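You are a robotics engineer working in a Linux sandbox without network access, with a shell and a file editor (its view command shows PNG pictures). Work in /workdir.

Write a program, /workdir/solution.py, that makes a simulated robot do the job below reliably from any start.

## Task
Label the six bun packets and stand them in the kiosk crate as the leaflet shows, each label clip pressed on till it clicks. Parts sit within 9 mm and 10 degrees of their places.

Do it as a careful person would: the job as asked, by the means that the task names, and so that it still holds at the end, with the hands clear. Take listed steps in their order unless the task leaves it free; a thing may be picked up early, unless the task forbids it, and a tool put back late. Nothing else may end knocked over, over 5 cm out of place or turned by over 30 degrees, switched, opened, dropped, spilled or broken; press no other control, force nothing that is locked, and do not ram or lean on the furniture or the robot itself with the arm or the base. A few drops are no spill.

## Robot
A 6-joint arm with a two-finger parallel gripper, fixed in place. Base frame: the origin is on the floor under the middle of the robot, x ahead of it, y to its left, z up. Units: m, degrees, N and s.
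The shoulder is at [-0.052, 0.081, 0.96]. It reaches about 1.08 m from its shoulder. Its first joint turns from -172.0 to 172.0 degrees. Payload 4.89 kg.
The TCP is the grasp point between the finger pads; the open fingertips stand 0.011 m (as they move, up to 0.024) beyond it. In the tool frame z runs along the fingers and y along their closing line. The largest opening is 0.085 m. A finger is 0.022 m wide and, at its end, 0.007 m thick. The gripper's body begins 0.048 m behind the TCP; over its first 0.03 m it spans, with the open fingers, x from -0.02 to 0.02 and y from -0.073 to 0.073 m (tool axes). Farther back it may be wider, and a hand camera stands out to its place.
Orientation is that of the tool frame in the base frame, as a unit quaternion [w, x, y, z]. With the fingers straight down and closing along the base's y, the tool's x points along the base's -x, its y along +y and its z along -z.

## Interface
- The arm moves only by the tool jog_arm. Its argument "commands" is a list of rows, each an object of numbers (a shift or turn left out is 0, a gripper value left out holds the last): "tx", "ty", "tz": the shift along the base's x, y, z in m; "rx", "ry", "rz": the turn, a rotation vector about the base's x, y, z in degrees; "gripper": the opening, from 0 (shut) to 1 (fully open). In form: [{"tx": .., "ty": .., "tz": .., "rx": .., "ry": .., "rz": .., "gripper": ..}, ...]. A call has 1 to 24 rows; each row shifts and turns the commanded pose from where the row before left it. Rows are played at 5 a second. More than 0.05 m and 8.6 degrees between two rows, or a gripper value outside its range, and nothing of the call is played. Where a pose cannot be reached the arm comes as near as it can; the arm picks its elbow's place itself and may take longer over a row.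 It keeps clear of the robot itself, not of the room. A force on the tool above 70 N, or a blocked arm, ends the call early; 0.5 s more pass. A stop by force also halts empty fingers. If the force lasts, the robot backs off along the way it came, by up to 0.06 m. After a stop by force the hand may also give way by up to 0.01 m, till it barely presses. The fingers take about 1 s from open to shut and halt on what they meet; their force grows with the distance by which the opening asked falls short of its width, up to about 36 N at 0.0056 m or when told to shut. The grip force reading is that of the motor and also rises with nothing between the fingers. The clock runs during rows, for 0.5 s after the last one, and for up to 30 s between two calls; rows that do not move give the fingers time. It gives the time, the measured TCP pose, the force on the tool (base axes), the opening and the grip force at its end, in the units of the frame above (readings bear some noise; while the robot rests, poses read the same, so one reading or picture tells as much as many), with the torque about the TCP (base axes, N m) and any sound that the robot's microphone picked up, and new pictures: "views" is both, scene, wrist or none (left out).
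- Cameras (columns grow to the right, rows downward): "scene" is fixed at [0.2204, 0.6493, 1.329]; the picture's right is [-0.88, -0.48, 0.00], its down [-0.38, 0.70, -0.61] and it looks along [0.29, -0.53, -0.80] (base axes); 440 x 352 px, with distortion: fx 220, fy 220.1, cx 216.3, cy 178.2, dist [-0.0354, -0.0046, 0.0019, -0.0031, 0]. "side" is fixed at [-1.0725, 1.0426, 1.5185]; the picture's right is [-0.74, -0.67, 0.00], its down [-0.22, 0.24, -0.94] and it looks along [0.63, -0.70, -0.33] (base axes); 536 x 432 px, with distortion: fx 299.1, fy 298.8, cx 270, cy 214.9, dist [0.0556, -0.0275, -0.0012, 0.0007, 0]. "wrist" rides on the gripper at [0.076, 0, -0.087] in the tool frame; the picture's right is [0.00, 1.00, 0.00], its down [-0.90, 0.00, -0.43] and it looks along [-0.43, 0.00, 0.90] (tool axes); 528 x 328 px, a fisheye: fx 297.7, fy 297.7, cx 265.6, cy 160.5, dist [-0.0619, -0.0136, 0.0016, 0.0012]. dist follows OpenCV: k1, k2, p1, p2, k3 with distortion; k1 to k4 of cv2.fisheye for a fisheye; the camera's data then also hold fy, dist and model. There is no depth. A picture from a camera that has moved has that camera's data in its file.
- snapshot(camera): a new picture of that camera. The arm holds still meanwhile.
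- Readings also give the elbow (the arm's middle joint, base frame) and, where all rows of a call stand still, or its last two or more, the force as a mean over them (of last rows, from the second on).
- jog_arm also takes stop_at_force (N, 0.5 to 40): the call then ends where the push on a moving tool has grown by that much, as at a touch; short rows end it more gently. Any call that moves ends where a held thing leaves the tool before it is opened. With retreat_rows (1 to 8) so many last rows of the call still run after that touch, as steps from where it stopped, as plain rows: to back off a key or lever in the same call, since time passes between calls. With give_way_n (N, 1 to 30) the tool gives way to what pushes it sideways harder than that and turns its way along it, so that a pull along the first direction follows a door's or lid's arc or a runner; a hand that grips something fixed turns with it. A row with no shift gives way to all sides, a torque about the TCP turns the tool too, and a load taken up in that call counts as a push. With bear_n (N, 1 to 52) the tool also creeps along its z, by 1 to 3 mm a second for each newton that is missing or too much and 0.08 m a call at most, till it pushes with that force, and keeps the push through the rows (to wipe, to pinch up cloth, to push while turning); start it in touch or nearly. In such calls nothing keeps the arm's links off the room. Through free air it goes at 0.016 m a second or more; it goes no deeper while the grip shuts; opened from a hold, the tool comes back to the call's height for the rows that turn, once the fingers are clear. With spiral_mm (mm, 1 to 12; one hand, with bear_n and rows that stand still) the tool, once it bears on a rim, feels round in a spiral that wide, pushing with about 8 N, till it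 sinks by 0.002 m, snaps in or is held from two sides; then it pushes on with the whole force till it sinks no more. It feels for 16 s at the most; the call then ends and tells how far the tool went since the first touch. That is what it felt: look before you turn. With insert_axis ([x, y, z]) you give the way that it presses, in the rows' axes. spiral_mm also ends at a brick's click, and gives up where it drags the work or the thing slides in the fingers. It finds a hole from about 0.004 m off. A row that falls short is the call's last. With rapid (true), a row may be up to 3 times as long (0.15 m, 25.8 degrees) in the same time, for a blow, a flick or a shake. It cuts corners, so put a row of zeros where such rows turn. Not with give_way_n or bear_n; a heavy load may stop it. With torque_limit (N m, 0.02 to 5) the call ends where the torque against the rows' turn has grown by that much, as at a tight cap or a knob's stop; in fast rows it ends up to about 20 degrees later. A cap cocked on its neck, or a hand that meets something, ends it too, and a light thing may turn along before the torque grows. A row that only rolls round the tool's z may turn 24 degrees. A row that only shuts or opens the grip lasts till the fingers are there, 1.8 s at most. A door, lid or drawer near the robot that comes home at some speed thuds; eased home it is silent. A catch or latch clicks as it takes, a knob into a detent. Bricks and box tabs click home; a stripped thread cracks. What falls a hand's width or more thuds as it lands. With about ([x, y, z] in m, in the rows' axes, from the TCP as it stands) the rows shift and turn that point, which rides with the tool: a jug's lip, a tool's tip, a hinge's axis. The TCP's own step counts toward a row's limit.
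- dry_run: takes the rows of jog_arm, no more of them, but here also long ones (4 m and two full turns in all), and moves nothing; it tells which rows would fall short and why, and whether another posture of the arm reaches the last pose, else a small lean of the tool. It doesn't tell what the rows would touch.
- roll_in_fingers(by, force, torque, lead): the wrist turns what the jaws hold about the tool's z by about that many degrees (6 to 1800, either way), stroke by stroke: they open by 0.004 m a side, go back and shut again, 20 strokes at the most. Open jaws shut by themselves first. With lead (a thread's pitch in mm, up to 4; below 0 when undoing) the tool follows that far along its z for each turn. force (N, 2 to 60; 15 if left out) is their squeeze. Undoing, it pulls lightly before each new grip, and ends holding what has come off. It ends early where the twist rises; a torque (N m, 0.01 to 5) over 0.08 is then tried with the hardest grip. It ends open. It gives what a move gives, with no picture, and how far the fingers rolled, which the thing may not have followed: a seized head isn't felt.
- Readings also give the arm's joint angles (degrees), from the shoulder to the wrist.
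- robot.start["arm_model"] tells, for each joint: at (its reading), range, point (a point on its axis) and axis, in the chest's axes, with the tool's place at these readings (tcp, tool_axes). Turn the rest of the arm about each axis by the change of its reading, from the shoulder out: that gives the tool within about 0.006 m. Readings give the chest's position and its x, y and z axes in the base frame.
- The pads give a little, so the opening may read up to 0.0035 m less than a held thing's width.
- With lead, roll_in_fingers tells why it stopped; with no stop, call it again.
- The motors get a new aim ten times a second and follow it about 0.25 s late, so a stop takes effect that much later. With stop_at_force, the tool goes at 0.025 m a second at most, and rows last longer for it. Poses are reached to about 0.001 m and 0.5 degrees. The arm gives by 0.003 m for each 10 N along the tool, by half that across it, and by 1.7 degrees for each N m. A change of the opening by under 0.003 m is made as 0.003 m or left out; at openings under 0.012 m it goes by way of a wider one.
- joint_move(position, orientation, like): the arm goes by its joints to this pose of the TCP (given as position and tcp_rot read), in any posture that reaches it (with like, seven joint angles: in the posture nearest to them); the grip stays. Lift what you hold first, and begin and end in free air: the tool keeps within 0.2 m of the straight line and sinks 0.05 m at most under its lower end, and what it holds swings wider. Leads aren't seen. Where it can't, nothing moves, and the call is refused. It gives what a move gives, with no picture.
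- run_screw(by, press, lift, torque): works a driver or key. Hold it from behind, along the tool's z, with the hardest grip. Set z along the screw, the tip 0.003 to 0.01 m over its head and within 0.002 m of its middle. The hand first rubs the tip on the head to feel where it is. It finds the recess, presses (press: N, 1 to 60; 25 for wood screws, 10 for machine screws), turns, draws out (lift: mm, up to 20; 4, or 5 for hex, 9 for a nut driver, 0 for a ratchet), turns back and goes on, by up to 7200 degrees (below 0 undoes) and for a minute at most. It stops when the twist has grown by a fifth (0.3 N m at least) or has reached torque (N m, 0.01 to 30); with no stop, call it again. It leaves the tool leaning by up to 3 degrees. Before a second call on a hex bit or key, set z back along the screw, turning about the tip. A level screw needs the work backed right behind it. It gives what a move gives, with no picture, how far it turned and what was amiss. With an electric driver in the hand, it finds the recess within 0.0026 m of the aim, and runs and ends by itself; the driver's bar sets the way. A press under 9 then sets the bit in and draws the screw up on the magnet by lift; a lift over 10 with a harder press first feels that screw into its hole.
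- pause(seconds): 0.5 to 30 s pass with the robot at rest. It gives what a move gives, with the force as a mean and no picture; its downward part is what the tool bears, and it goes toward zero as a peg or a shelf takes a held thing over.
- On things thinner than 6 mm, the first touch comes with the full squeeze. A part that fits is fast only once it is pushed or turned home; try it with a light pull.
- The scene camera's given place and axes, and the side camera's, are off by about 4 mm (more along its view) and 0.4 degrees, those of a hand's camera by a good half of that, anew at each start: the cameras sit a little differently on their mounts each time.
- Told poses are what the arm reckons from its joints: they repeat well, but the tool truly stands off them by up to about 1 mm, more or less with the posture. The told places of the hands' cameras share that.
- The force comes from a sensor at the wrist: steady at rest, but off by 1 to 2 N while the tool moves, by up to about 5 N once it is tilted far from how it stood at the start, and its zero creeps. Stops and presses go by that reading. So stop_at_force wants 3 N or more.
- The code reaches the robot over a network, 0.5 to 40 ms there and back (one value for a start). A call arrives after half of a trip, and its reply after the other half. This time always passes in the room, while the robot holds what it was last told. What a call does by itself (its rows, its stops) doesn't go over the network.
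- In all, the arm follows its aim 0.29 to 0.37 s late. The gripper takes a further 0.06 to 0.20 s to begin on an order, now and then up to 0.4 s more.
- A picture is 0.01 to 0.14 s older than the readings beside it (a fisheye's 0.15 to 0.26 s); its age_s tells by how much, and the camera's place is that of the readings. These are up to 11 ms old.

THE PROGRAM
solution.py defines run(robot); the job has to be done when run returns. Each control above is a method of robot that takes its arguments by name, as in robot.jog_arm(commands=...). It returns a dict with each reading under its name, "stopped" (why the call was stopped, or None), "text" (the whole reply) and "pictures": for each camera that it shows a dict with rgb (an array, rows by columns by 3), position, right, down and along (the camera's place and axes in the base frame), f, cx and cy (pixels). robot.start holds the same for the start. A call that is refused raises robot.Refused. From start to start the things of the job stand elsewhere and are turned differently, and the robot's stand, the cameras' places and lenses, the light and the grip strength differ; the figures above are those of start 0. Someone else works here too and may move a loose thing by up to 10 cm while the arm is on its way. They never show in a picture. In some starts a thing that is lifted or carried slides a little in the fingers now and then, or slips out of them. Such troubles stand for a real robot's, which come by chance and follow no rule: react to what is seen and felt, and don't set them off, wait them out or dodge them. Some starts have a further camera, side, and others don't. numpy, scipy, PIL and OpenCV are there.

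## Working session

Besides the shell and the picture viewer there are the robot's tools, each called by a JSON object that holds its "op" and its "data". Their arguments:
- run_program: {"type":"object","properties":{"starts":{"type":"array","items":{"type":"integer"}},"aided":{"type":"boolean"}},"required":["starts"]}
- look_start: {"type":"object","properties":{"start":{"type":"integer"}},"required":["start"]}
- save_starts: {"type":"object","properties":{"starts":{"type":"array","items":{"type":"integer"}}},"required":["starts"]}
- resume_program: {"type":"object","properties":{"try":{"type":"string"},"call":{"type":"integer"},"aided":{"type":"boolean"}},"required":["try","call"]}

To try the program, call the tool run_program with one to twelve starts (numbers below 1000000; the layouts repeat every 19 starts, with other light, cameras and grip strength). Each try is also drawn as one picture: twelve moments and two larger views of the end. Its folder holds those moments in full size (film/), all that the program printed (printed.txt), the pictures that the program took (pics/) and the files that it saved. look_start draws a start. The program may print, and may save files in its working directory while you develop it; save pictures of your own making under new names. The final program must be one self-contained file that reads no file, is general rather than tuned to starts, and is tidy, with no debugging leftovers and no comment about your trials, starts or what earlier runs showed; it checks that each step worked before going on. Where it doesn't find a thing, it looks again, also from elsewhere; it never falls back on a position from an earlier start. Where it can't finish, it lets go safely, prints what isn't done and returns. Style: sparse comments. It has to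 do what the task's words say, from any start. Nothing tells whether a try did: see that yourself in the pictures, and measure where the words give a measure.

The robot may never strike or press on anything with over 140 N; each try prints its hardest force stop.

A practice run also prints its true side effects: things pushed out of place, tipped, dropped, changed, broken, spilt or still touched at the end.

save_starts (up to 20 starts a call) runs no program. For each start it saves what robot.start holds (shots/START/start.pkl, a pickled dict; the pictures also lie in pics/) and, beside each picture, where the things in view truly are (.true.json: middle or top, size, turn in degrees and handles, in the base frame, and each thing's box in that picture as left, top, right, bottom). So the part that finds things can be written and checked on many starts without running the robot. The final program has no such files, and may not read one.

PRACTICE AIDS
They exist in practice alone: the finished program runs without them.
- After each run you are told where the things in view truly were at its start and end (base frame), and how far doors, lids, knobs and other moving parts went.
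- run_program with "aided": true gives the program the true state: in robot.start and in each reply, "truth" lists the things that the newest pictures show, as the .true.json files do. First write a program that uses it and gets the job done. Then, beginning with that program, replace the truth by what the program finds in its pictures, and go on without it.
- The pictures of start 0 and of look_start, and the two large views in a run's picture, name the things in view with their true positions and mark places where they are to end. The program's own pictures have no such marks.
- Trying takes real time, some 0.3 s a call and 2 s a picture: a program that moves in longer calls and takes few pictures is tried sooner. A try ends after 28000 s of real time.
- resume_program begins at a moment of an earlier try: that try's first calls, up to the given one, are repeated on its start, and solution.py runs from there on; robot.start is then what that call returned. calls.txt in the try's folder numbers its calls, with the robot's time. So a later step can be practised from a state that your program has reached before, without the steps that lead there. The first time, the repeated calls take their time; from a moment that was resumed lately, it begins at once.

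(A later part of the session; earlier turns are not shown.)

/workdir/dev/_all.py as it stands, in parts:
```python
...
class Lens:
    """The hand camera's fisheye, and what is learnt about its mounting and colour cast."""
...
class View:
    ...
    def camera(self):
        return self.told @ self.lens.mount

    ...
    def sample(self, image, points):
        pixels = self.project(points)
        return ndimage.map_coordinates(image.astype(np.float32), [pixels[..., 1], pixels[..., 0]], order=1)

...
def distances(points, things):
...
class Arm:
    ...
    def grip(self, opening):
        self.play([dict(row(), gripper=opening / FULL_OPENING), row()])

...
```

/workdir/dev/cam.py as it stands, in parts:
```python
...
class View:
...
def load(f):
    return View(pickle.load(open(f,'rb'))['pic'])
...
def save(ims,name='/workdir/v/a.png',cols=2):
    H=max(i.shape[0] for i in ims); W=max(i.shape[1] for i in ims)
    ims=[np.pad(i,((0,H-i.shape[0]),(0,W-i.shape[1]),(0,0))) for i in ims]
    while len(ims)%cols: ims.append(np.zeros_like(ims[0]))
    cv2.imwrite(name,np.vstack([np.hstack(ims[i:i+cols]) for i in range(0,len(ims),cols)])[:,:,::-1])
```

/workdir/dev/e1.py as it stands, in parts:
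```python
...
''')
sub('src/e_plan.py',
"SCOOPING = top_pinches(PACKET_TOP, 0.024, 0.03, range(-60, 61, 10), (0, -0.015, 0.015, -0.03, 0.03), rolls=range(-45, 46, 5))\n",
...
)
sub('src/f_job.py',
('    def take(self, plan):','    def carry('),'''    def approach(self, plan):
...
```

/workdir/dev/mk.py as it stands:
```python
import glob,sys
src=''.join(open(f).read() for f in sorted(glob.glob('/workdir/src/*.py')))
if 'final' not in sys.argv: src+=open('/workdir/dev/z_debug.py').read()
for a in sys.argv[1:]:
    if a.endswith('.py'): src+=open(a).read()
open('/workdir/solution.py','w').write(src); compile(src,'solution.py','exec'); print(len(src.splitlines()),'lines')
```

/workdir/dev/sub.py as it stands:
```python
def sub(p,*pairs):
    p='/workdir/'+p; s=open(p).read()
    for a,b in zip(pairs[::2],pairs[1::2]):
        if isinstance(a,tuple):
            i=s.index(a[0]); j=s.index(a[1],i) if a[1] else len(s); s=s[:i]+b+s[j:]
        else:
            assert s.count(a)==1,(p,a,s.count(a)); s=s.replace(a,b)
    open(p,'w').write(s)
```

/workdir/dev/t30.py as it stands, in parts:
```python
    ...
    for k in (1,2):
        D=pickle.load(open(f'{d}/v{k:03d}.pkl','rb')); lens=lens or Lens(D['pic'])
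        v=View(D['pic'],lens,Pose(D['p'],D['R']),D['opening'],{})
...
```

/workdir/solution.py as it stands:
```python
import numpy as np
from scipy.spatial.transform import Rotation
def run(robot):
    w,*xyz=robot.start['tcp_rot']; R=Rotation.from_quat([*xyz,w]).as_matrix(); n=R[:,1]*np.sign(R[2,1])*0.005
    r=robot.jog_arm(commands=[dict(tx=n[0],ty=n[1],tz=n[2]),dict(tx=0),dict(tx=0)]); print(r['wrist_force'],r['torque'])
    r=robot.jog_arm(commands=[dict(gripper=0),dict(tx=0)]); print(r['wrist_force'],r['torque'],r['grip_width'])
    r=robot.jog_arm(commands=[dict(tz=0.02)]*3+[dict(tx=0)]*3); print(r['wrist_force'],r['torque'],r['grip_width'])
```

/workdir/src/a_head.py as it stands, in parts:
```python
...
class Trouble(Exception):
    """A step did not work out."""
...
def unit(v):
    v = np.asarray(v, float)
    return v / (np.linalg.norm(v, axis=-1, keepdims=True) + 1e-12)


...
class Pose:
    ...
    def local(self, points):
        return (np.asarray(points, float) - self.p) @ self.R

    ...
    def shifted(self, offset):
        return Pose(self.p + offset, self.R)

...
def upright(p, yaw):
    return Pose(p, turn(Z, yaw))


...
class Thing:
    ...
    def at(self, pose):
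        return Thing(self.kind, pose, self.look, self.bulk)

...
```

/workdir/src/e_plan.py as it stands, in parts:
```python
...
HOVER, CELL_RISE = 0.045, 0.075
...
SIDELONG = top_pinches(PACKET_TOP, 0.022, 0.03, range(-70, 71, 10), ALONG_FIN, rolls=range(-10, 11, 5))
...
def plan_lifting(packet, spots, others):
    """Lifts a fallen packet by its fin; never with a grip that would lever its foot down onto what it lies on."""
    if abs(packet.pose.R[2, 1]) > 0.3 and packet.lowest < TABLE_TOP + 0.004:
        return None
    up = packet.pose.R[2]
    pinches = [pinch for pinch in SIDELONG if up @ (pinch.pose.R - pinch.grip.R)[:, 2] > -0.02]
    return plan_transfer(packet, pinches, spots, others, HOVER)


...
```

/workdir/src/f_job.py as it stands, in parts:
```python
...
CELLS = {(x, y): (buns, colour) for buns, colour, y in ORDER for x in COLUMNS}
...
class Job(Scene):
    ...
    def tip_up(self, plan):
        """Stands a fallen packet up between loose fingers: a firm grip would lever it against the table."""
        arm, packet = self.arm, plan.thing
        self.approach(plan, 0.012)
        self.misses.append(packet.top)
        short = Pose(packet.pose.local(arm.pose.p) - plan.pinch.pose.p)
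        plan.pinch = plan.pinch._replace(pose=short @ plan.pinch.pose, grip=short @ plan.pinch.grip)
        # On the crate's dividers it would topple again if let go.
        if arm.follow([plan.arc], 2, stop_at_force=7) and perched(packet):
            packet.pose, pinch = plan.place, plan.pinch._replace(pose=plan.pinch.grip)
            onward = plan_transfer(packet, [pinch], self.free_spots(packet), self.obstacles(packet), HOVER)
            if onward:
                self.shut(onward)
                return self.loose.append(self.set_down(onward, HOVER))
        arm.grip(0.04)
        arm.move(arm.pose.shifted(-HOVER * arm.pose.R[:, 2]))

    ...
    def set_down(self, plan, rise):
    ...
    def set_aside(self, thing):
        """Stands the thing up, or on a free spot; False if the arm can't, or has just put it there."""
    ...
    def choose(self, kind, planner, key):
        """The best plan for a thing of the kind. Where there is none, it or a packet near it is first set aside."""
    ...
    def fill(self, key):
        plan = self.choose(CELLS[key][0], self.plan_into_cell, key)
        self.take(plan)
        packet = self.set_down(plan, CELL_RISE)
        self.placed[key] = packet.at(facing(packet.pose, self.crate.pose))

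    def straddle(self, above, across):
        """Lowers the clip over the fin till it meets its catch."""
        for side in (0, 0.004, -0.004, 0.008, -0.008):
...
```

```bash
cd /workdir/dev; python3 - <<'EOF'
from sub import sub
sub('src/e_plan.py',
'''    """Lifts a fallen packet by its fin; never with a grip that would lever its foot down onto what it lies on."""
''', '''    """Lifts a fallen packet by its fin, with a grip that eases it off what it lies on: pressed there, buns dent."""
''',
"""    pinches = [pinch for pinch in SIDELONG if up @ (pinch.pose.R - pinch.grip.R)[:, 2] > -0.02]
""", """    pinches = [pinch._replace(pose=pinch.pose.shifted(0.007 * up[1] * Y))
               for pinch in SIDELONG if up @ (pinch.pose.R - pinch.grip.R)[:, 2] > -0.02]
""")
sub('src/f_job.py',
"""        plan = self.choose(CELLS[key][0], self.plan_into_cell, key)
""", """        plan = self.choose(CELLS[key][0], self.plan_into_cell, key)
        shaft = np.vstack([plan.thing.at(plan.place.shifted(rise * Z)).rim for rise in (0, CELL_RISE)])
        for thing in self.loose:
            if thing is not plan.thing and distances(shaft, [thing]).min() < 0:
                self.set_aside(thing)
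                raise Trouble(f'a {thing.name} is in the way')
""")
EOF
cd ..; grep -n "def rim" -A6 src/a_head.py;  grep -n "def distances" -A14 src/*.py; grep -n "def shifted" -A3 src/a_head.py; python3 dev/mk.py
```

```text
185:    def rim(self):
186-        """Points along all its edges."""
187-        return self.pose(np.vstack([edges(part) for part in self.bulk]))
188-
189-    def turned(self, R):
190-        """Turned about its middle."""
191-        return self.at(Pose(self.middle, R) @ Pose(-self.middle) @ self.pose)
src/c_reach.py:61:def distances(points, things):
src/c_reach.py-62-    least = np.full(points.shape[:-1], 0.2)
src/c_reach.py-63-    for thing in things:
src/c_reach.py-64-        local = thing.pose.local(points)
src/c_reach.py-65-        for part in thing.bulk:
src/c_reach.py-66-            out = np.maximum(part.min(0) - local, local - part.max(0))
src/c_reach.py-67-            least = np.minimum(least, np.sqrt(dot(np.maximum(out, 0), out)) + np.minimum(out.max(-1), 0))
src/c_reach.py-68-    return least
src/c_reach.py-69-
src/c_reach.py-70-
src/c_reach.py-71-class Body:
src/c_reach.py-72-    """The hand at some opening, and what it holds, as balls in the tool frame."""
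src/c_reach.py-73-
src/c_reach.py-74-    def __init__(self, opening, load=None):
src/c_reach.py-75-        half, tip = opening / 2, fingertip(opening)
76:    def shifted(self, offset):
77-        return Pose(self.p + offset, self.R)
78-
79-    def nudged(self, step):
1768 lines
```

{"op": "run_program", "data": {"starts": [107,109,50,57,52,46], "aided": true}}

```text
start 107: the program ran to its end; ended at 724 s after 392 calls; force stops 0; side effects: none; picture: runs/051_start107/film.png
truly, at the start (base frame, m): golden bun packet middle [0.781, 0.395, 0.819], turned -54.0 degrees; golden bun packet middle [1.122, 0.015, 0.819], turned 139.0 degrees; sugared bun packet middle [1.064, 0.156, 0.819], turned 146.0 degrees; sugared bun packet middle [0.577, 0.326, 0.819], turned 73.0 degrees; cocoa bun packet middle [0.619, 0.19, 0.819], turned 143.0 degrees; cocoa bun packet middle [1.022, -0.094, 0.819], turned -21.0 degrees; red label clip middle [0.819, -0.117, 0.777], turned -45.0 degrees; red label clip middle [0.657, 0.043, 0.777], turned -45.0 degrees; green label clip middle [0.603, 0.096, 0.777], turned -45.0 degrees; green label clip middle [0.765, -0.064, 0.777], turned -45.0 degrees; blue label clip middle [0.711, -0.011, 0.777], turned -45.0 degrees; blue label clip middle [0.873, -0.171, 0.777], turned -45.0 degrees; label rail middle [0.738, -0.037, 0.765], turned -45.0 degrees
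truly, at the end (base frame, m): golden bun packet middle [0.871, 0.014, 0.827], turned -45.0 degrees; golden bun packet middle [0.771, 0.112, 0.827], turned 135.0 degrees; sugared bun packet middle [0.824, 0.16, 0.827], turned 135.0 degrees; sugared bun packet middle [0.918, 0.066, 0.827], turned -45.0 degrees; cocoa bun packet middle [0.872, 0.212, 0.827], turned 135.0 degrees; cocoa bun packet middle [0.969, 0.113, 0.827], turned -46.0 degrees; red label clip middle [0.871, 0.014, 0.893], turned -45.0 degrees; red label clip middle [0.771, 0.112, 0.893], turned -45.0 degrees; green label clip middle [0.824, 0.16, 0.893], turned -45.0 degrees; green label clip middle [0.918, 0.066, 0.893], turned -45.0 degrees; blue label clip middle [0.969, 0.113, 0.893], turned -45.0 degrees; label rail middle [0.738, -0.037, 0.765], turned -45.0 degrees; wooden kiosk crate middle [0.87, 0.113, 0.776], turned -45.0 degrees
truly, parts that move: gift box right inner wall turns from 90 (shut) to 0 (open) degrees: 0 at the start, 0 to 0 on the way, 0 at the end; gift box right wall top turns from 90 (shut) to 0 (open) degrees: 0 at the start, 0 to 0 on the way, 0 at the end; gift box right lid wing turns from 90 (shut) to 0 (open) degrees: 0 at the start, 0 to 0 on the way, 0 at the end; gift box right back ear turns from 90 (shut) to 0 (open) degrees: 0 at the start, 0 to 0 on the way, 0 at the end

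start 109: the program ran to its end; ended at 561 s after 316 calls; force stops 0; side effects: none; picture: runs/051_start109/film.png
truly, at the start (base frame, m): golden bun packet middle [0.691, 0.596, 0.819], turned 111.0 degrees; golden bun packet middle [0.856, -0.004, 0.819], turned -81.0 degrees; sugared bun packet middle [0.962, 0.175, 0.819], turned -18.0 degrees; sugared bun packet middle [0.511, 0.498, 0.819], turned -48.0 degrees; cocoa bun packet middle [0.555, 0.377, 0.819], turned -124.0 degrees; cocoa bun packet middle [0.892, 0.09, 0.819], turned -47.0 degrees; red label clip middle [0.7, 0.003, 0.777], turned -43.0 degrees; red label clip middle [0.532, 0.157, 0.777], turned -43.0 degrees; green label clip middle [0.476, 0.208, 0.777], turned -43.0 degrees; green label clip middle [0.644, 0.054, 0.777], turned -43.0 degrees; blue label clip middle [0.588, 0.106, 0.777], turned -43.0 degrees; blue label clip middle [0.756, -0.049, 0.777], turned -43.0 degrees; red sticker middle [0.281, 0.564, 0.815], turned -45.0 degrees; label rail middle [0.616, 0.08, 0.765], turned -43.0 degrees; wooden kiosk crate middle [0.728, 0.255, 0.776], turned -45.0 degrees
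truly, at the end (base frame, m): golden bun packet middle [0.631, 0.253, 0.827], turned -45.0 degrees; golden bun packet middle [0.727, 0.158, 0.827], turned -44.0 degrees; sugared bun packet middle [0.781, 0.207, 0.827], turned -45.0 degrees; sugared bun packet middle [0.679, 0.305, 0.827], turned -45.0 degrees; cocoa bun packet middle [0.73, 0.354, 0.827], turned 135.0 degrees; cocoa bun packet middle [0.828, 0.259, 0.827], turned -45.0 degrees; red label clip middle [0.727, 0.158, 0.893], turned -44.0 degrees; red label clip middle [0.631, 0.253, 0.893], turned -45.0 degrees; green label clip middle [0.679, 0.305, 0.893], turned -45.0 degrees; green label clip middle [0.781, 0.207, 0.893], turned -45.0 degrees; blue label clip middle [0.828, 0.259, 0.893], turned -45.0 degrees; blue label clip middle [0.73, 0.354, 0.893], turned -45.0 degrees; label rail middle [0.616, 0.08, 0.765], turned -43.0 degrees; wooden kiosk crate middle [0.728, 0.255, 0.776], turned -45.0 degrees
truly, parts that move: gift box right inner wall turns from 90 (shut) to 0 (open) degrees: 0 at the start, 0 to 0 on the way, 0 at the end

start 50: the program ran to its end; ended at 593 s after 308 calls; force stops 0; side effects: none; picture: runs/051_start50/film.png
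truly, at the start (base frame, m): golden bun packet middle [0.781, 0.395, 0.819], turned -54.0 degrees; golden bun packet middle [1.122, 0.015, 0.819], turned 139.0 degrees; sugared bun packet middle [1.064, 0.156, 0.819], turned 146.0 degrees; sugared bun packet middle [0.577, 0.326, 0.819], turned 73.0 degrees; cocoa bun packet middle [0.619, 0.19, 0.819], turned 143.0 degrees; cocoa bun packet middle [1.022, -0.094, 0.819], turned -21.0 degrees; red label clip middle [0.819, -0.117, 0.777], turned -45.0 degrees; red label clip middle [0.657, 0.043, 0.777], turned -45.0 degrees; green label clip middle [0.603, 0.096, 0.777], turned -45.0 degrees; green label clip middle [0.765, -0.064, 0.777], turned -45.0 degrees; blue label clip middle [0.711, -0.011, 0.777], turned -45.0 degrees; blue label clip middle [0.873, -0.171, 0.777], turned -45.0 degrees; red sticker middle [0.423, 0.423, 0.815], turned -45.0 degrees; label feeder middle [0.457, 0.457, 0.777], turned -45.0 degrees; gift box right inner wall middle [0.328, 0.513, 0.741], turned to 0.0 degrees (shut 90.0, open 0.0); gift box right wall top middle [0.307, 0.534, 0.741], turned to 0.0 degrees (shut 90.0, open 0.0)
truly, at the end (base frame, m): golden bun packet middle [0.866, 0.014, 0.827], turned 135.0 degrees; golden bun packet middle [0.769, 0.112, 0.827], turned 135.0 degrees; sugared bun packet middle [0.819, 0.161, 0.827], turned 135.0 degrees; sugared bun packet middle [0.917, 0.065, 0.827], turned -45.0 degrees; cocoa bun packet middle [0.872, 0.212, 0.827], turned 135.0 degrees; cocoa bun packet middle [0.969, 0.115, 0.827], turned -45.0 degrees; red label clip middle [0.866, 0.014, 0.893], turned -45.0 degrees; red label clip middle [0.769, 0.112, 0.893], turned -45.0 degrees; green label clip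 middle [0.819, 0.161, 0.893], turned -45.0 degrees; green label clip middle [0.917, 0.065, 0.893], turned -45.0 degrees; blue label clip middle [0.969, 0.115, 0.893], turned -45.0 degrees; blue label clip middle [0.872, 0.212, 0.893], turned -45.0 degrees; label rail middle [0.738, -0.037, 0.765], turned -45.0 degrees; wooden kiosk crate middle [0.87, 0.113, 0.776], turned -45.0 degrees
truly, parts that move: gift box right inner wall turns from 90 (shut) to 0 (open) degrees: 0 at the start, 0 to 0 on the way, 0 at the end; gift box right wall top turns from 90 (shut) to 0 (open) degrees: 0 at the start, 0 to 0 on the way, 0 at the end; gift box right lid wing turns from 90 (shut) to 0 (open) degrees: 0 at the start, 0 to 0 on the way, 0 at the end; gift box right back ear turns from 90 (shut) to 0 (open) degrees: 0 at the start, 0 to 0 on the way, 0 at the end

start 57: the program ran to its end; ended at 691 s after 348 calls; force stops 0; side effects: none; picture: runs/051_start57/film.png
truly, at the start (base frame, m): golden bun packet middle [0.824, 0.507, 0.819], turned 133.0 degrees; golden bun packet middle [0.95, 0.419, 0.819], turned -61.0 degrees; sugared bun packet middle [1.078, 0.217, 0.819], turned -99.0 degrees; sugared bun packet middle [0.596, 0.526, 0.819], turned -54.0 degrees; cocoa bun packet middle [0.607, 0.385, 0.819], turned 129.0 degrees; cocoa bun packet middle [0.931, 0.066, 0.819], turned -51.0 degrees; red label clip middle [0.729, 0.153, 0.777], turned -41.0 degrees; red label clip middle [0.557, 0.303, 0.777], turned -41.0 degrees; green label clip middle [0.5, 0.353, 0.777], turned -41.0 degrees; green label clip middle [0.672, 0.203, 0.777], turned -41.0 degrees; blue label clip middle [0.615, 0.253, 0.777], turned -41.0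 degrees; blue label clip middle [0.787, 0.103, 0.777], turned -41.0 degrees; label rail middle [0.643, 0.228, 0.765], turned -41.0 degrees
truly, at the end (base frame, m): golden bun packet middle [0.834, 0.191, 0.827], turned 135.0 degrees; golden bun packet middle [0.735, 0.287, 0.827], turned 135.0 degrees; sugared bun packet middle [0.789, 0.34, 0.827], turned 135.0 degrees; sugared bun packet middle [0.883, 0.242, 0.827], turned 135.0 degrees; cocoa bun packet middle [0.838, 0.39, 0.827], turned -45.0 degrees; cocoa bun packet middle [0.936, 0.292, 0.827], turned -44.0 degrees; red label clip middle [0.834, 0.191, 0.893], turned -45.0 degrees; red label clip middle [0.735, 0.287, 0.893], turned -45.0 degrees; green label clip middle [0.789, 0.34, 0.893], turned -45.0 degrees; green label clip middle [0.883, 0.242, 0.893], turned -45.0 degrees; blue label clip middle [0.838, 0.39, 0.893], turned -45.0 degrees; blue label clip middle [0.936, 0.292, 0.893], turned -45.0 degrees; label rail middle [0.643, 0.228, 0.765], turned -41.0 degrees; wooden kiosk crate middle [0.834, 0.29, 0.776], turned -45.0 degrees
truly, parts that move: gift box right inner wall turns from 90 (shut) to 0 (open) degrees: 0 at the start, 0 to 0 on the way, 0 at the end; gift box right lid wing turns from 90 (shut) to 0 (open) degrees: 0 at the start, 0 to 0 on the way, 0 at the end; gift box right back ear turns from 90 (shut) to 0 (open) degrees: 0 at the start, 0 to 0 on the way, 0 at the end

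start 52: the program ran to its end; ended at 763 s after 424 calls; force stops 0; side effects: none; picture: runs/051_start52/film.png
truly, at the start (base frame, m): golden bun packet middle [0.691, 0.596, 0.819], turned 111.0 degrees; golden bun packet middle [0.856, -0.004, 0.819], turned -81.0 degrees; sugared bun packet middle [0.962, 0.175, 0.819], turned -18.0 degrees; sugared bun packet middle [0.511, 0.498, 0.819], turned -48.0 degrees; cocoa bun packet middle [0.555, 0.377, 0.819], turned -124.0 degrees; cocoa bun packet middle [0.892, 0.09, 0.819], turned -47.0 degrees; red label clip middle [0.7, 0.003, 0.777], turned -43.0 degrees; red label clip middle [0.532, 0.157, 0.777], turned -43.0 degrees; green label clip middle [0.476, 0.208, 0.777], turned -43.0 degrees; green label clip middle [0.644, 0.054, 0.777], turned -43.0 degrees; blue label clip middle [0.588, 0.106, 0.777], turned -43.0 degrees; blue label clip middle [0.756, -0.049, 0.777], turned -43.0 degrees; red sticker middle [0.281, 0.564, 0.815], turned -45.0 degrees; label feeder middle [0.315, 0.598, 0.777], turned -45.0 degrees; gift box right inner wall middle [0.187, 0.655, 0.741], turned to 0.0 degrees (shut 90.0, open 0.0); gift box right wall top middle [0.166, 0.676, 0.741], turned to 0.0 degrees (shut 90.0, open 0.0)
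truly, at the end (base frame, m): golden bun packet middle [0.628, 0.252, 0.827], turned -45.0 degrees; golden bun packet middle [0.724, 0.152, 0.827], turned 135.0 degrees; sugared bun packet middle [0.778, 0.201, 0.827], turned -45.0 degrees; sugared bun packet middle [0.678, 0.304, 0.827], turned -45.0 degrees; cocoa bun packet middle [0.732, 0.351, 0.827], turned 135.0 degrees; cocoa bun packet middle [0.825, 0.253, 0.827], turned -45.0 degrees; red label clip middle [0.724, 0.152, 0.893], turned -45.0 degrees; red label clip middle [0.628, 0.252, 0.893], turned -45.0 degrees; green label clip middle [0.678, 0.304, 0.893], turned -45.0 degrees; green label clip middle [0.778, 0.201, 0.893], turned -45.0 degrees; blue label clip middle [0.732, 0.351, 0.893], turned -46.0 degrees; blue label clip middle [0.825, 0.253, 0.893], turned -45.0 degrees; label rail middle [0.616, 0.08, 0.765], turned -43.0 degrees; wooden kiosk crate middle [0.728, 0.255, 0.776], turned -45.0 degrees
truly, parts that move: gift box right inner wall turns from 90 (shut) to 0 (open) degrees: 0 at the start, 0 to 0 on the way, 0 at the end; gift box right wall top turns from 90 (shut) to 0 (open) degrees: 0 at the start, 0 to 0 on the way, 0 at the end

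start 46: the program ran to its end; ended at 604 s after 332 calls; force stops 0; side effects: none; picture: runs/051_start46/film.png
truly, at the start (base frame, m): golden bun packet middle [0.769, 0.409, 0.819], turned 24.0 degrees; golden bun packet middle [0.956, -0.14, 0.819], turned -48.0 degrees; sugared bun packet middle [1.091, -0.012, 0.819], turned -52.0 degrees; sugared bun packet middle [0.647, 0.313, 0.819], turned -17.0 degrees; cocoa bun packet middle [0.572, 0.24, 0.819], turned -49.0 degrees; cocoa bun packet middle [1.031, -0.097, 0.819], turned -45.0 degrees; red label clip middle [0.798, -0.106, 0.777], turned -49.0 degrees; red label clip middle [0.647, 0.065, 0.777], turned -49.0 degrees; green label clip middle [0.597, 0.122, 0.777], turned -49.0 degrees; green label clip middle [0.748, -0.049, 0.777], turned -49.0 degrees; blue label clip middle [0.697, 0.008, 0.777], turned -49.0 degrees; blue label clip middle [0.848, -0.163, 0.777], turned -49.0 degrees; label rail middle [0.722, -0.021, 0.765], turned -49.0 degrees; wooden kiosk crate middle [0.87, 0.113, 0.776], turned -45.0 degrees
truly, at the end (base frame, m): golden bun packet middle [0.768, 0.111, 0.827], turned -45.0 degrees; golden bun packet middle [0.869, 0.012, 0.827], turned -45.0 degrees; sugared bun packet middle [0.822, 0.164, 0.827], turned -45.0 degrees; sugared bun packet middle [0.917, 0.065, 0.827], turned -45.0 degrees; cocoa bun packet middle [0.875, 0.216, 0.827], turned -45.0 degrees; cocoa bun packet middle [0.974, 0.118, 0.827], turned -46.0 degrees; red label clip middle [0.869, 0.012, 0.893], turned -45.0 degrees; red label clip middle [0.768, 0.111, 0.893], turned -45.0 degrees; green label clip middle [0.822, 0.164, 0.893], turned -45.0 degrees; green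 label clip middle [0.917, 0.065, 0.893], turned -45.0 degrees; blue label clip middle [0.974, 0.118, 0.893], turned -45.0 degrees; blue label clip middle [0.875, 0.216, 0.893], turned -45.0 degrees; label rail middle [0.723, -0.02, 0.765], turned -49.0 degrees; wooden kiosk crate middle [0.87, 0.113, 0.776], turned -45.0 degrees
truly, parts that move: gift box right inner wall turns from 90 (shut) to 0 (open) degrees: 0 at the start, 0 to 0 on the way, 0 at the end; gift box right wall top turns from 90 (shut) to 0 (open) degrees: 0 at the start, 0 to 0 on the way, 0 at the end; gift box right lid wing turns from 90 (shut) to 0 (open) degrees: 0 at the start, 0 to 0 on the way, 0 at the end
```

```bash
cd /workdir; for s in 107 109 50 57 52 46; do echo == $s; grep -E "OFF|tip_up|TILT|!! (fill|label)|back_off|left the" runs/051_start$s/log.txt | grep -v examine | sed -E 's/ +/ /g; s/bun packet//; s/open.*cost [0-9]+//' | cut -c1-130; cat runs/051_start$s/printed.txt; done; grep -E "push" runs/051_start107/log.txt | head -8; python3 - <<'EOF'
import pickle,glob
f=sorted(glob.glob('/workdir/runs/051_start107/v*.pkl'))
for g in f[-2:]:
    print([(t['name'],t['centre']) for t in pickle.load(open(g,'rb'))['truth'] if 'blue' in t['name']])
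EOF
```

```text
== 107
[439] reply ['stopped in row 5: the held thing left the tool; the commanded pose is now the measured one'] [0.78 0.3962 0.9955] [0
[439] !! fill something slipped out of the fingers
[446] OFF golden  [0.779, 0.394, 0.819] yaw -54.0 tilt 0 by 0.337
[507] reply ['stopped in row 5: the held thing left the tool; the commanded pose is now the measured one'] [0.7771 0.397 1.0051] [
[507] !! fill something slipped out of the fingers
== 109
[350] reply ['stopped in row 5: the held thing left the tool; the commanded pose is now the measured one'] [ 0.855 -0.0058 0.9952]
[350] !! fill something slipped out of the fingers
[355] OFF golden  [0.857, -0.004, 0.819] yaw -82.0 tilt 0 by 0.621
== 50
== 57
[64] reply ['stopped in row 1: the held thing left the tool; the commanded pose is now the measured one'] [0.7275 0.5483 1.0955] [
[71] OFF golden  [0.739, 0.55, 0.819] yaw -161.0 tilt 0 by 0.247
== 52
[128] reply ['heard: thud', 'stopped in row 19: the held thing left the tool; the commanded pose is now the measured one'] [0.7599
[128] !! label something slipped out of the fingers
[136] OFF blue label clip [0.732, 0.19, 0.789] yaw -33.0 tilt 94 by 0.242
[228] set_aside blue@[0.738 0.202 0.788] TILT 95 z [ 0.54 0.84 -0.08]
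[228] take blue@[0.738 0.202 0.788] TILT 95 z [ 0.54 0.84 -0.08] pitch 120  to [0.446 0.365 0.743]
[256] OFF blue label clip [0.448, 0.352, 0.789] yaw 10.0 tilt 94 by 0.002
[274] OFF blue label clip [0.448, 0.352, 0.744] yaw 10.0 tilt 94 by 0.021
[320] set_aside blue@[0.445 0.366 0.743] TILT 95 z [-0.18 0.98 -0.08]
[320] take blue@[0.445 0.366 0.743] TILT 95 z [-0.18 0.98 -0.08] pitch 60  to [0.403 0.408 0.77 ]
[391] OFF blue label clip [0.404, 0.408, 0.755] yaw 20.0 tilt 0 by 0.470
== 46
[108] reply ['stopped in row 5: the held thing left the tool; the commanded pose is now the measured one'] [ 1.0183 -0.0884 0.9961
[108] !! fill something slipped out of the fingers
[118] OFF cocoa  [1.032, -0.097, 0.819] yaw -45.0 tilt 0 by 0.570
[228]   -> push clicks 1 z 0.9153 peak 13.14 
[270]   -> push clicks 2 z 0.9147 peak 10.37 
[379]   -> push clicks 3 z 0.915 peak 1.3 
[419]   -> push clicks 4 z 0.9148 peak 15.26 
[672]   -> push clicks 5 z 0.9142 peak 10.82 
[711]   -> push clicks 6 z 0.9156 peak 11.24 
[('blue label clip', [0.969, 0.113, 0.893]), ('blue label clip', [0.872, 0.212, 0.893])]
[('blue label clip', [0.969, 0.113, 0.893]), ('blue label clip', [0.872, 0.212, 0.893])]
```

```bash
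cd /workdir; python3 dev/mk.py final; awk 'length>120 {print FILENAME": "FNR}' src/*.py; python3 - <<'EOF'
import ast,re,collections
s=open('/workdir/solution.py').read(); t=ast.parse(s)
names=collections.Counter(re.findall(r'[A-Za-z_]\w*',s))
defs=set()
for n in ast.walk(t):
    if isinstance(n,(ast.FunctionDef,ast.ClassDef)): defs.add(n.name)
    if isinstance(n,ast.Name) and isinstance(n.ctx,ast.Store): defs.add(n.id)
    if isinstance(n,ast.Attribute) and isinstance(n.ctx,ast.Store): defs.add(n.attr)
    if isinstance(n,ast.alias): defs.add((n.asname or n.name).split('.')[0])
print('once:',[d for d in defs if names[d]==1])
for f in ast.walk(t):
    if isinstance(f,ast.FunctionDef):
        st={n.id for n in ast.walk(f) if isinstance(n,ast.Name) and isinstance(n.ctx,ast.Store)}|{a.arg for a in f.args.args}
        ld={n.id for n in ast.walk(f) if isinstance(n,ast.Name) and isinstance(n.ctx,ast.Load)}
        u=st-ld-{'_','self'}
        if u: print(f.name,u)
EOF
grep -nE "#" solution.py | grep -v -- "-----" | cut -c1-160; head -22 solution.py; grep -nE "open\(|truth|pickle|print" solution.py
```

```text
1688 lines
once: ['__call__', '__matmul__', '__getitem__']
clear {'rise'}
18:# The leaflet's steps in their order: buns, clip colour, the row's y in the crate.
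212:# Weight, then mean, spread and correlations of log(R/G), log(B/G) and log brightness, all
213:# relative to the table top.
399:# How far each of x, y, z (m) and the turns about them (rad) may move in a fit; 0 holds it.
476:# Bright top faces of the rim and dividers: the axis they run along, offset, width, half length, height.
1009:# The tool's pose in the thing's frame as the fingers shut, and once they have turned the thing.
1181:# Camera positions about the crate, with the heading relative to its y and the pitch.
1372:        # One poor view does not outweigh surveys that keep showing the thing there.
1408:# A clip clicks only near the middle of its fin: the shifts along it to try, each with its force.
1430:            # From a slanting view the distance is less sure than that of the survey.
1465:        # On the crate's dividers it would topple again if let go.
"""Stands six bun packets in the kiosk crate and presses a label clip onto each.

Frames: a packet's origin is the middle of its foot, a clip's the middle of its top, the
crate's the middle of its underside. x runs along the thing, z up; the crate's y points back.
"""
import collections
import itertools
import re

import cv2
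import numpy as np
from scipy import ndimage
from scipy.optimize import least_squares
from scipy.spatial.transform import Rotation

X, Y, Z = np.eye(3)

# The leaflet's steps in their order: buns, clip colour, the row's y in the crate.
ORDER = (('cocoa', 'blue', 0.072), ('sugared', 'green', 0.0), ('golden', 'red', -0.072))
COLUMNS = (0.069, -0.069)
BUN_KINDS = tuple(step[0] for step in ORDER)
CLIP_KINDS = tuple(step[1] for step in ORDER)
1669:                    return print(f'Stopped: {trouble}.')
1682:                    print(f"Not done: the {NAMES[kind]} on the {'right' if x > 0 else 'left'} is not in its place.")
```

```bash
cd /workdir; cat dev/L.py | head -40; grep -n "LEAFLET_FACE =" -A2 src/a_head.py; grep -n "def sample" -A12 src/b_vision.py; ls -d runs/*/ | while read d; do [ -f $d/v007.pkl ] && echo -n "$(basename $d) "; done | tr ' ' '\n' | sed 's/.*start//' | sort -n | uniq | tr '\n' ' '
```

```text
import glob,pickle,time
src=''.join(open(f).read() for f in sorted(glob.glob('/workdir/src/*.py')))
open('/workdir/dev/_all.py','w').write(src)
from _all import *
import _all as S
from cam import save
np.set_printoptions(precision=4,suppress=True,linewidth=160)
def loadset(dd):
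    T=pickle.load(open(dd+'/truth.pkl','rb')); V={}; lens=None
    for f in sorted(glob.glob(dd+'/??.pkl')):
        D=pickle.load(open(f,'rb')); lens=lens or Lens(D['pic']); n=f[-6:-4]
        V[n]=(D,)
    op=0.085
    for n in sorted(V,key=lambda n:('fcsrp'.index(n[0]),n)):
        D=V[n][0]
        if n[0]=='p': op=0.0425 if D['R'][2,2]<-0.99 else 0.085
        cr=[t for t in things(T) if t.kind=='wood'][0].pose; V[n]=View(D['pic'],lens,Pose(D['p'],D['R']),op,{} if n[0]=='f' else colour_zones(cr,None))
    return T,V,lens
def things(T):
    out=[]
    for t in T:
        n=t['name']; c=np.array(t['centre'])
        if 'bun packet' in n: out.append(Thing(n.split()[0],upright([*c[:2],0.74],t['yaw'])))
        elif 'clip' in n: out.append(Thing(n.split()[0],upright(c+0.015*Z,t['yaw'])))
        elif 'crate' in n: out.append(Thing('wood',upright([*c[:2],0.74],t['yaw']),CRATE_SHAPE))
        elif 'rail' in n: out.append(Thing('cocoa',upright([*c[:2],0.74],t['yaw']),RAIL_SHAPE,RAIL_SHAPE))
    return out
def draw(v,ths,sc=1,col=(255,0,255),mask=True):
    im=v.rgb.copy()
    if mask: im[~v.clear]=im[~v.clear]//2+np.uint8([0,0,90])
    im=cv2.resize(im,None,fx=sc,fy=sc,interpolation=cv2.INTER_CUBIC)
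    for t in ths:
        for part in t.look:
            P=t.pose(part if len(part)>20 else dense(part))
            if v.camera.local(P)[:,2].min()<0.01: continue
            px=(v.project(P)+0.5)*sc-0.5
            cv2.polylines(im,[cv2.convexHull((px*16).astype(np.int32))],True,col,1,cv2.LINE_AA,4)
    return im[::-1,::-1].copy()
PAL=dict(pink=(255,150,200),table=(40,90,40),grey=(70,70,70),paper=(200,200,255),wood=(200,170,60),cocoa=(150,60,20),sugared=(255,255,255),golden=(255,130,0),red=(255,0,0),green=(0,255,0),blue=(0,0,255))
def classmap(v,sc=1):
153:LEAFLET_FACE = np.vstack([box((-0.21, 0.21), (0,), (0,)), box((-0.21, 0.21), (0.187,), (0.266,))])
154-RAIL_SHAPE = [box((-0.235, 0.235), (-0.02, 0.02), (0, 0.012))]
155-
134:    def sample(self, image, points):
135-        pixels = self.project(points)
136-        return ndimage.map_coordinates(image.astype(np.float32), [pixels[..., 1], pixels[..., 0]], order=1)
137-
138-    def hidden(self, things, rays, depths, kind=None):
139-        """Rays that meet one of the things before their depth, or any thing of the given kind."""
140-        eye = self.camera.p
141-        out = np.zeros(len(rays), bool)
142-        for thing in things:
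143-            for part in thing.look:
144-                points = thing.pose(part)
145-                axis = unit(points.mean(0) - eye)
146-                near = np.flatnonzero(rays @ axis > (unit(points - eye) @ axis).min() - 0.01)
0 1 2 3 4 5 6 7 8 9 10 11 12 13 14 15 16 17 18 19 21 22 24 25 26 27 28 29 30 31 32 33 34 35 36 37 38 39 40 41 42 43 44 45 46 47 48 49 50 52 57 62 107 109 
```

```bash
cd /workdir/dev; cat > t60.py <<'EOF'
from L import *
import os
tiles={}
for d in sorted(glob.glob('/workdir/runs/0[12]*_start*'))+sorted(glob.glob('/workdir/runs/051*')):
    s=int(d.split('start')[1])
    if s in tiles or not os.path.exists(d+'/v012.pkl'): continue
    best=None
    Ds=[pickle.load(open(f'{d}/v{k:03d}.pkl','rb')) for k in range(1,13)]
    lf=[t for D in Ds for t in D['truth'] or [] if t['name']=='leaflet']
    if not lf: continue
    c=np.array(lf[0]['centre']); P=upright(c,lf[0]['yaw'])
    up=P.R@unit(np.array([0,0.187,0.266])); 
    g=c+np.linspace(-.21,.21,210)[None,:,None]*P.R[:,0]+np.linspace(.163,-.163,163)[:,None,None]*up
    lens=Lens(Ds[0]['pic'])
    for D in Ds:
        v=View(D['pic'],lens,Pose(D['p'],D['R']),D['opening'],{})
        if v.camera.local(g)[...,2].min()<0.02: continue
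        cov=v.sample(v.clear,g).mean()
        if not best or cov>best[0]: best=(cov,np.dstack([v.sample(v.rgb[...,i],g) for i in range(3)]).astype(np.uint8))
    if best: tiles[s]=best
keys=sorted(tiles); print([(k,round(float(tiles[k][0]),2)) for k in keys])
pick={}
for k in keys:
    if k%19 not in pick or tiles[k][0]>tiles[pick[k%19]][0]: pick[k%19]=k
ims=[cv2.putText(tiles[k][1].copy(),str(k),(2,12),0,0.45,(255,0,255),1) for _,k in sorted(pick.items())]
ims+=[ims[0]*0]*(20-len(ims))
save(np.vstack([np.hstack(ims[i:i+5]) for i in range(0,20,5)]))
EOF
python3 t60.py 2>&1 | tail -3 | cut -c1-600; grep -n "def save" -A4 cam.py
```

```text
        (array,), flags=['multi_index', 'refs_ok', 'zerosize_ok'] + extras,
        op_flags=['readonly'], itershape=shape, order='C')
ValueError: operands could not be broadcast together with remapped shapes [original->remapped]: (3,2)  and requested shape (2,2)
38:def save(ims,name='/workdir/v/a.png',cols=2):
39-    H=max(i.shape[0] for i in ims); W=max(i.shape[1] for i in ims)
40-    ims=[np.pad(i,((0,H-i.shape[0]),(0,W-i.shape[1]),(0,0))) for i in ims]
41-    while len(ims)%cols: ims.append(np.zeros_like(ims[0]))
42-    cv2.imwrite(name,np.vstack([np.hstack(ims[i:i+cols]) for i in range(0,len(ims),cols)])[:,:,::-1])
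```

```bash
cd /workdir/dev; sed -i '$d' t60.py; echo "save(ims,cols=5)" >> t60.py; python3 t60.py 2>&1 | tail -1 | cut -c1-100
```

```text
[(0, 0.76), (1, 0.77), (2, 0.83), (3, 0.92), (4, 0.71), (5, 0.79), (6, 0.8), (7, 0.97), (8, 0.92), (
```

View /workdir/v/a.png

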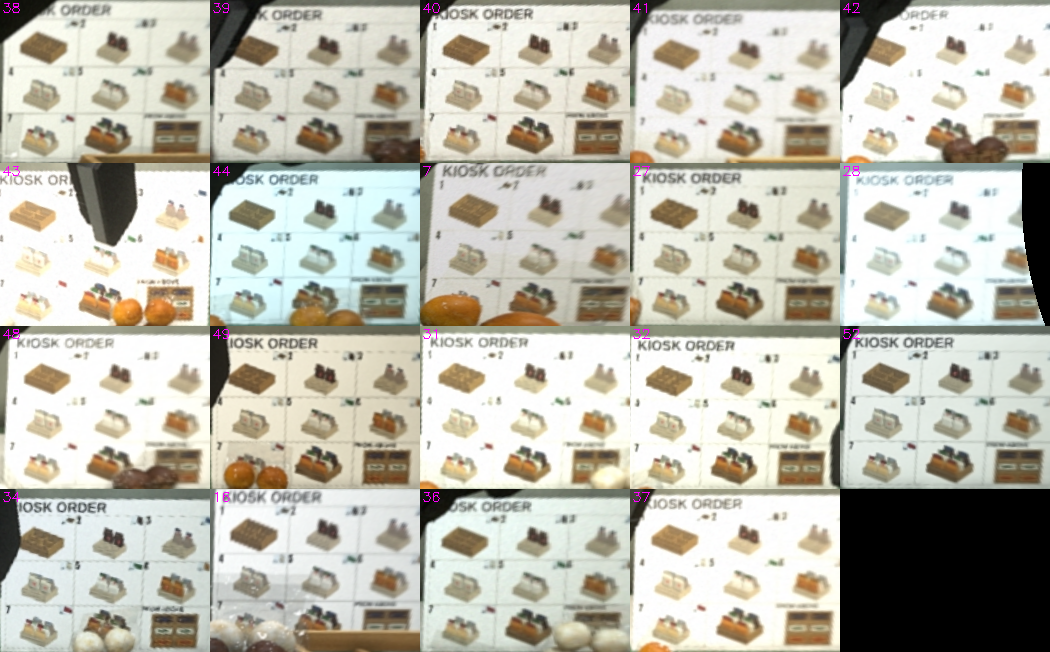

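```bash
cd /workdir/dev; python3 - <<'EOF'
from sub import sub
sub('src/f_job.py',
"""                return self.loose.append(self.set_down(onward, HOVER))
""", """                self.loose.append(self.set_down(onward, HOVER))
                return
""",
"""                    return print(f'Stopped: {trouble}.')
""", """                    print(f'Stopped: {trouble}.')
                    return
""")
EOF
cd ..; python3 dev/mk.py final; cp solution.py dev/final_v4.py; rm -rf dev/src_v4; cp -r src dev/src_v4
```

```text
1690 lines
```

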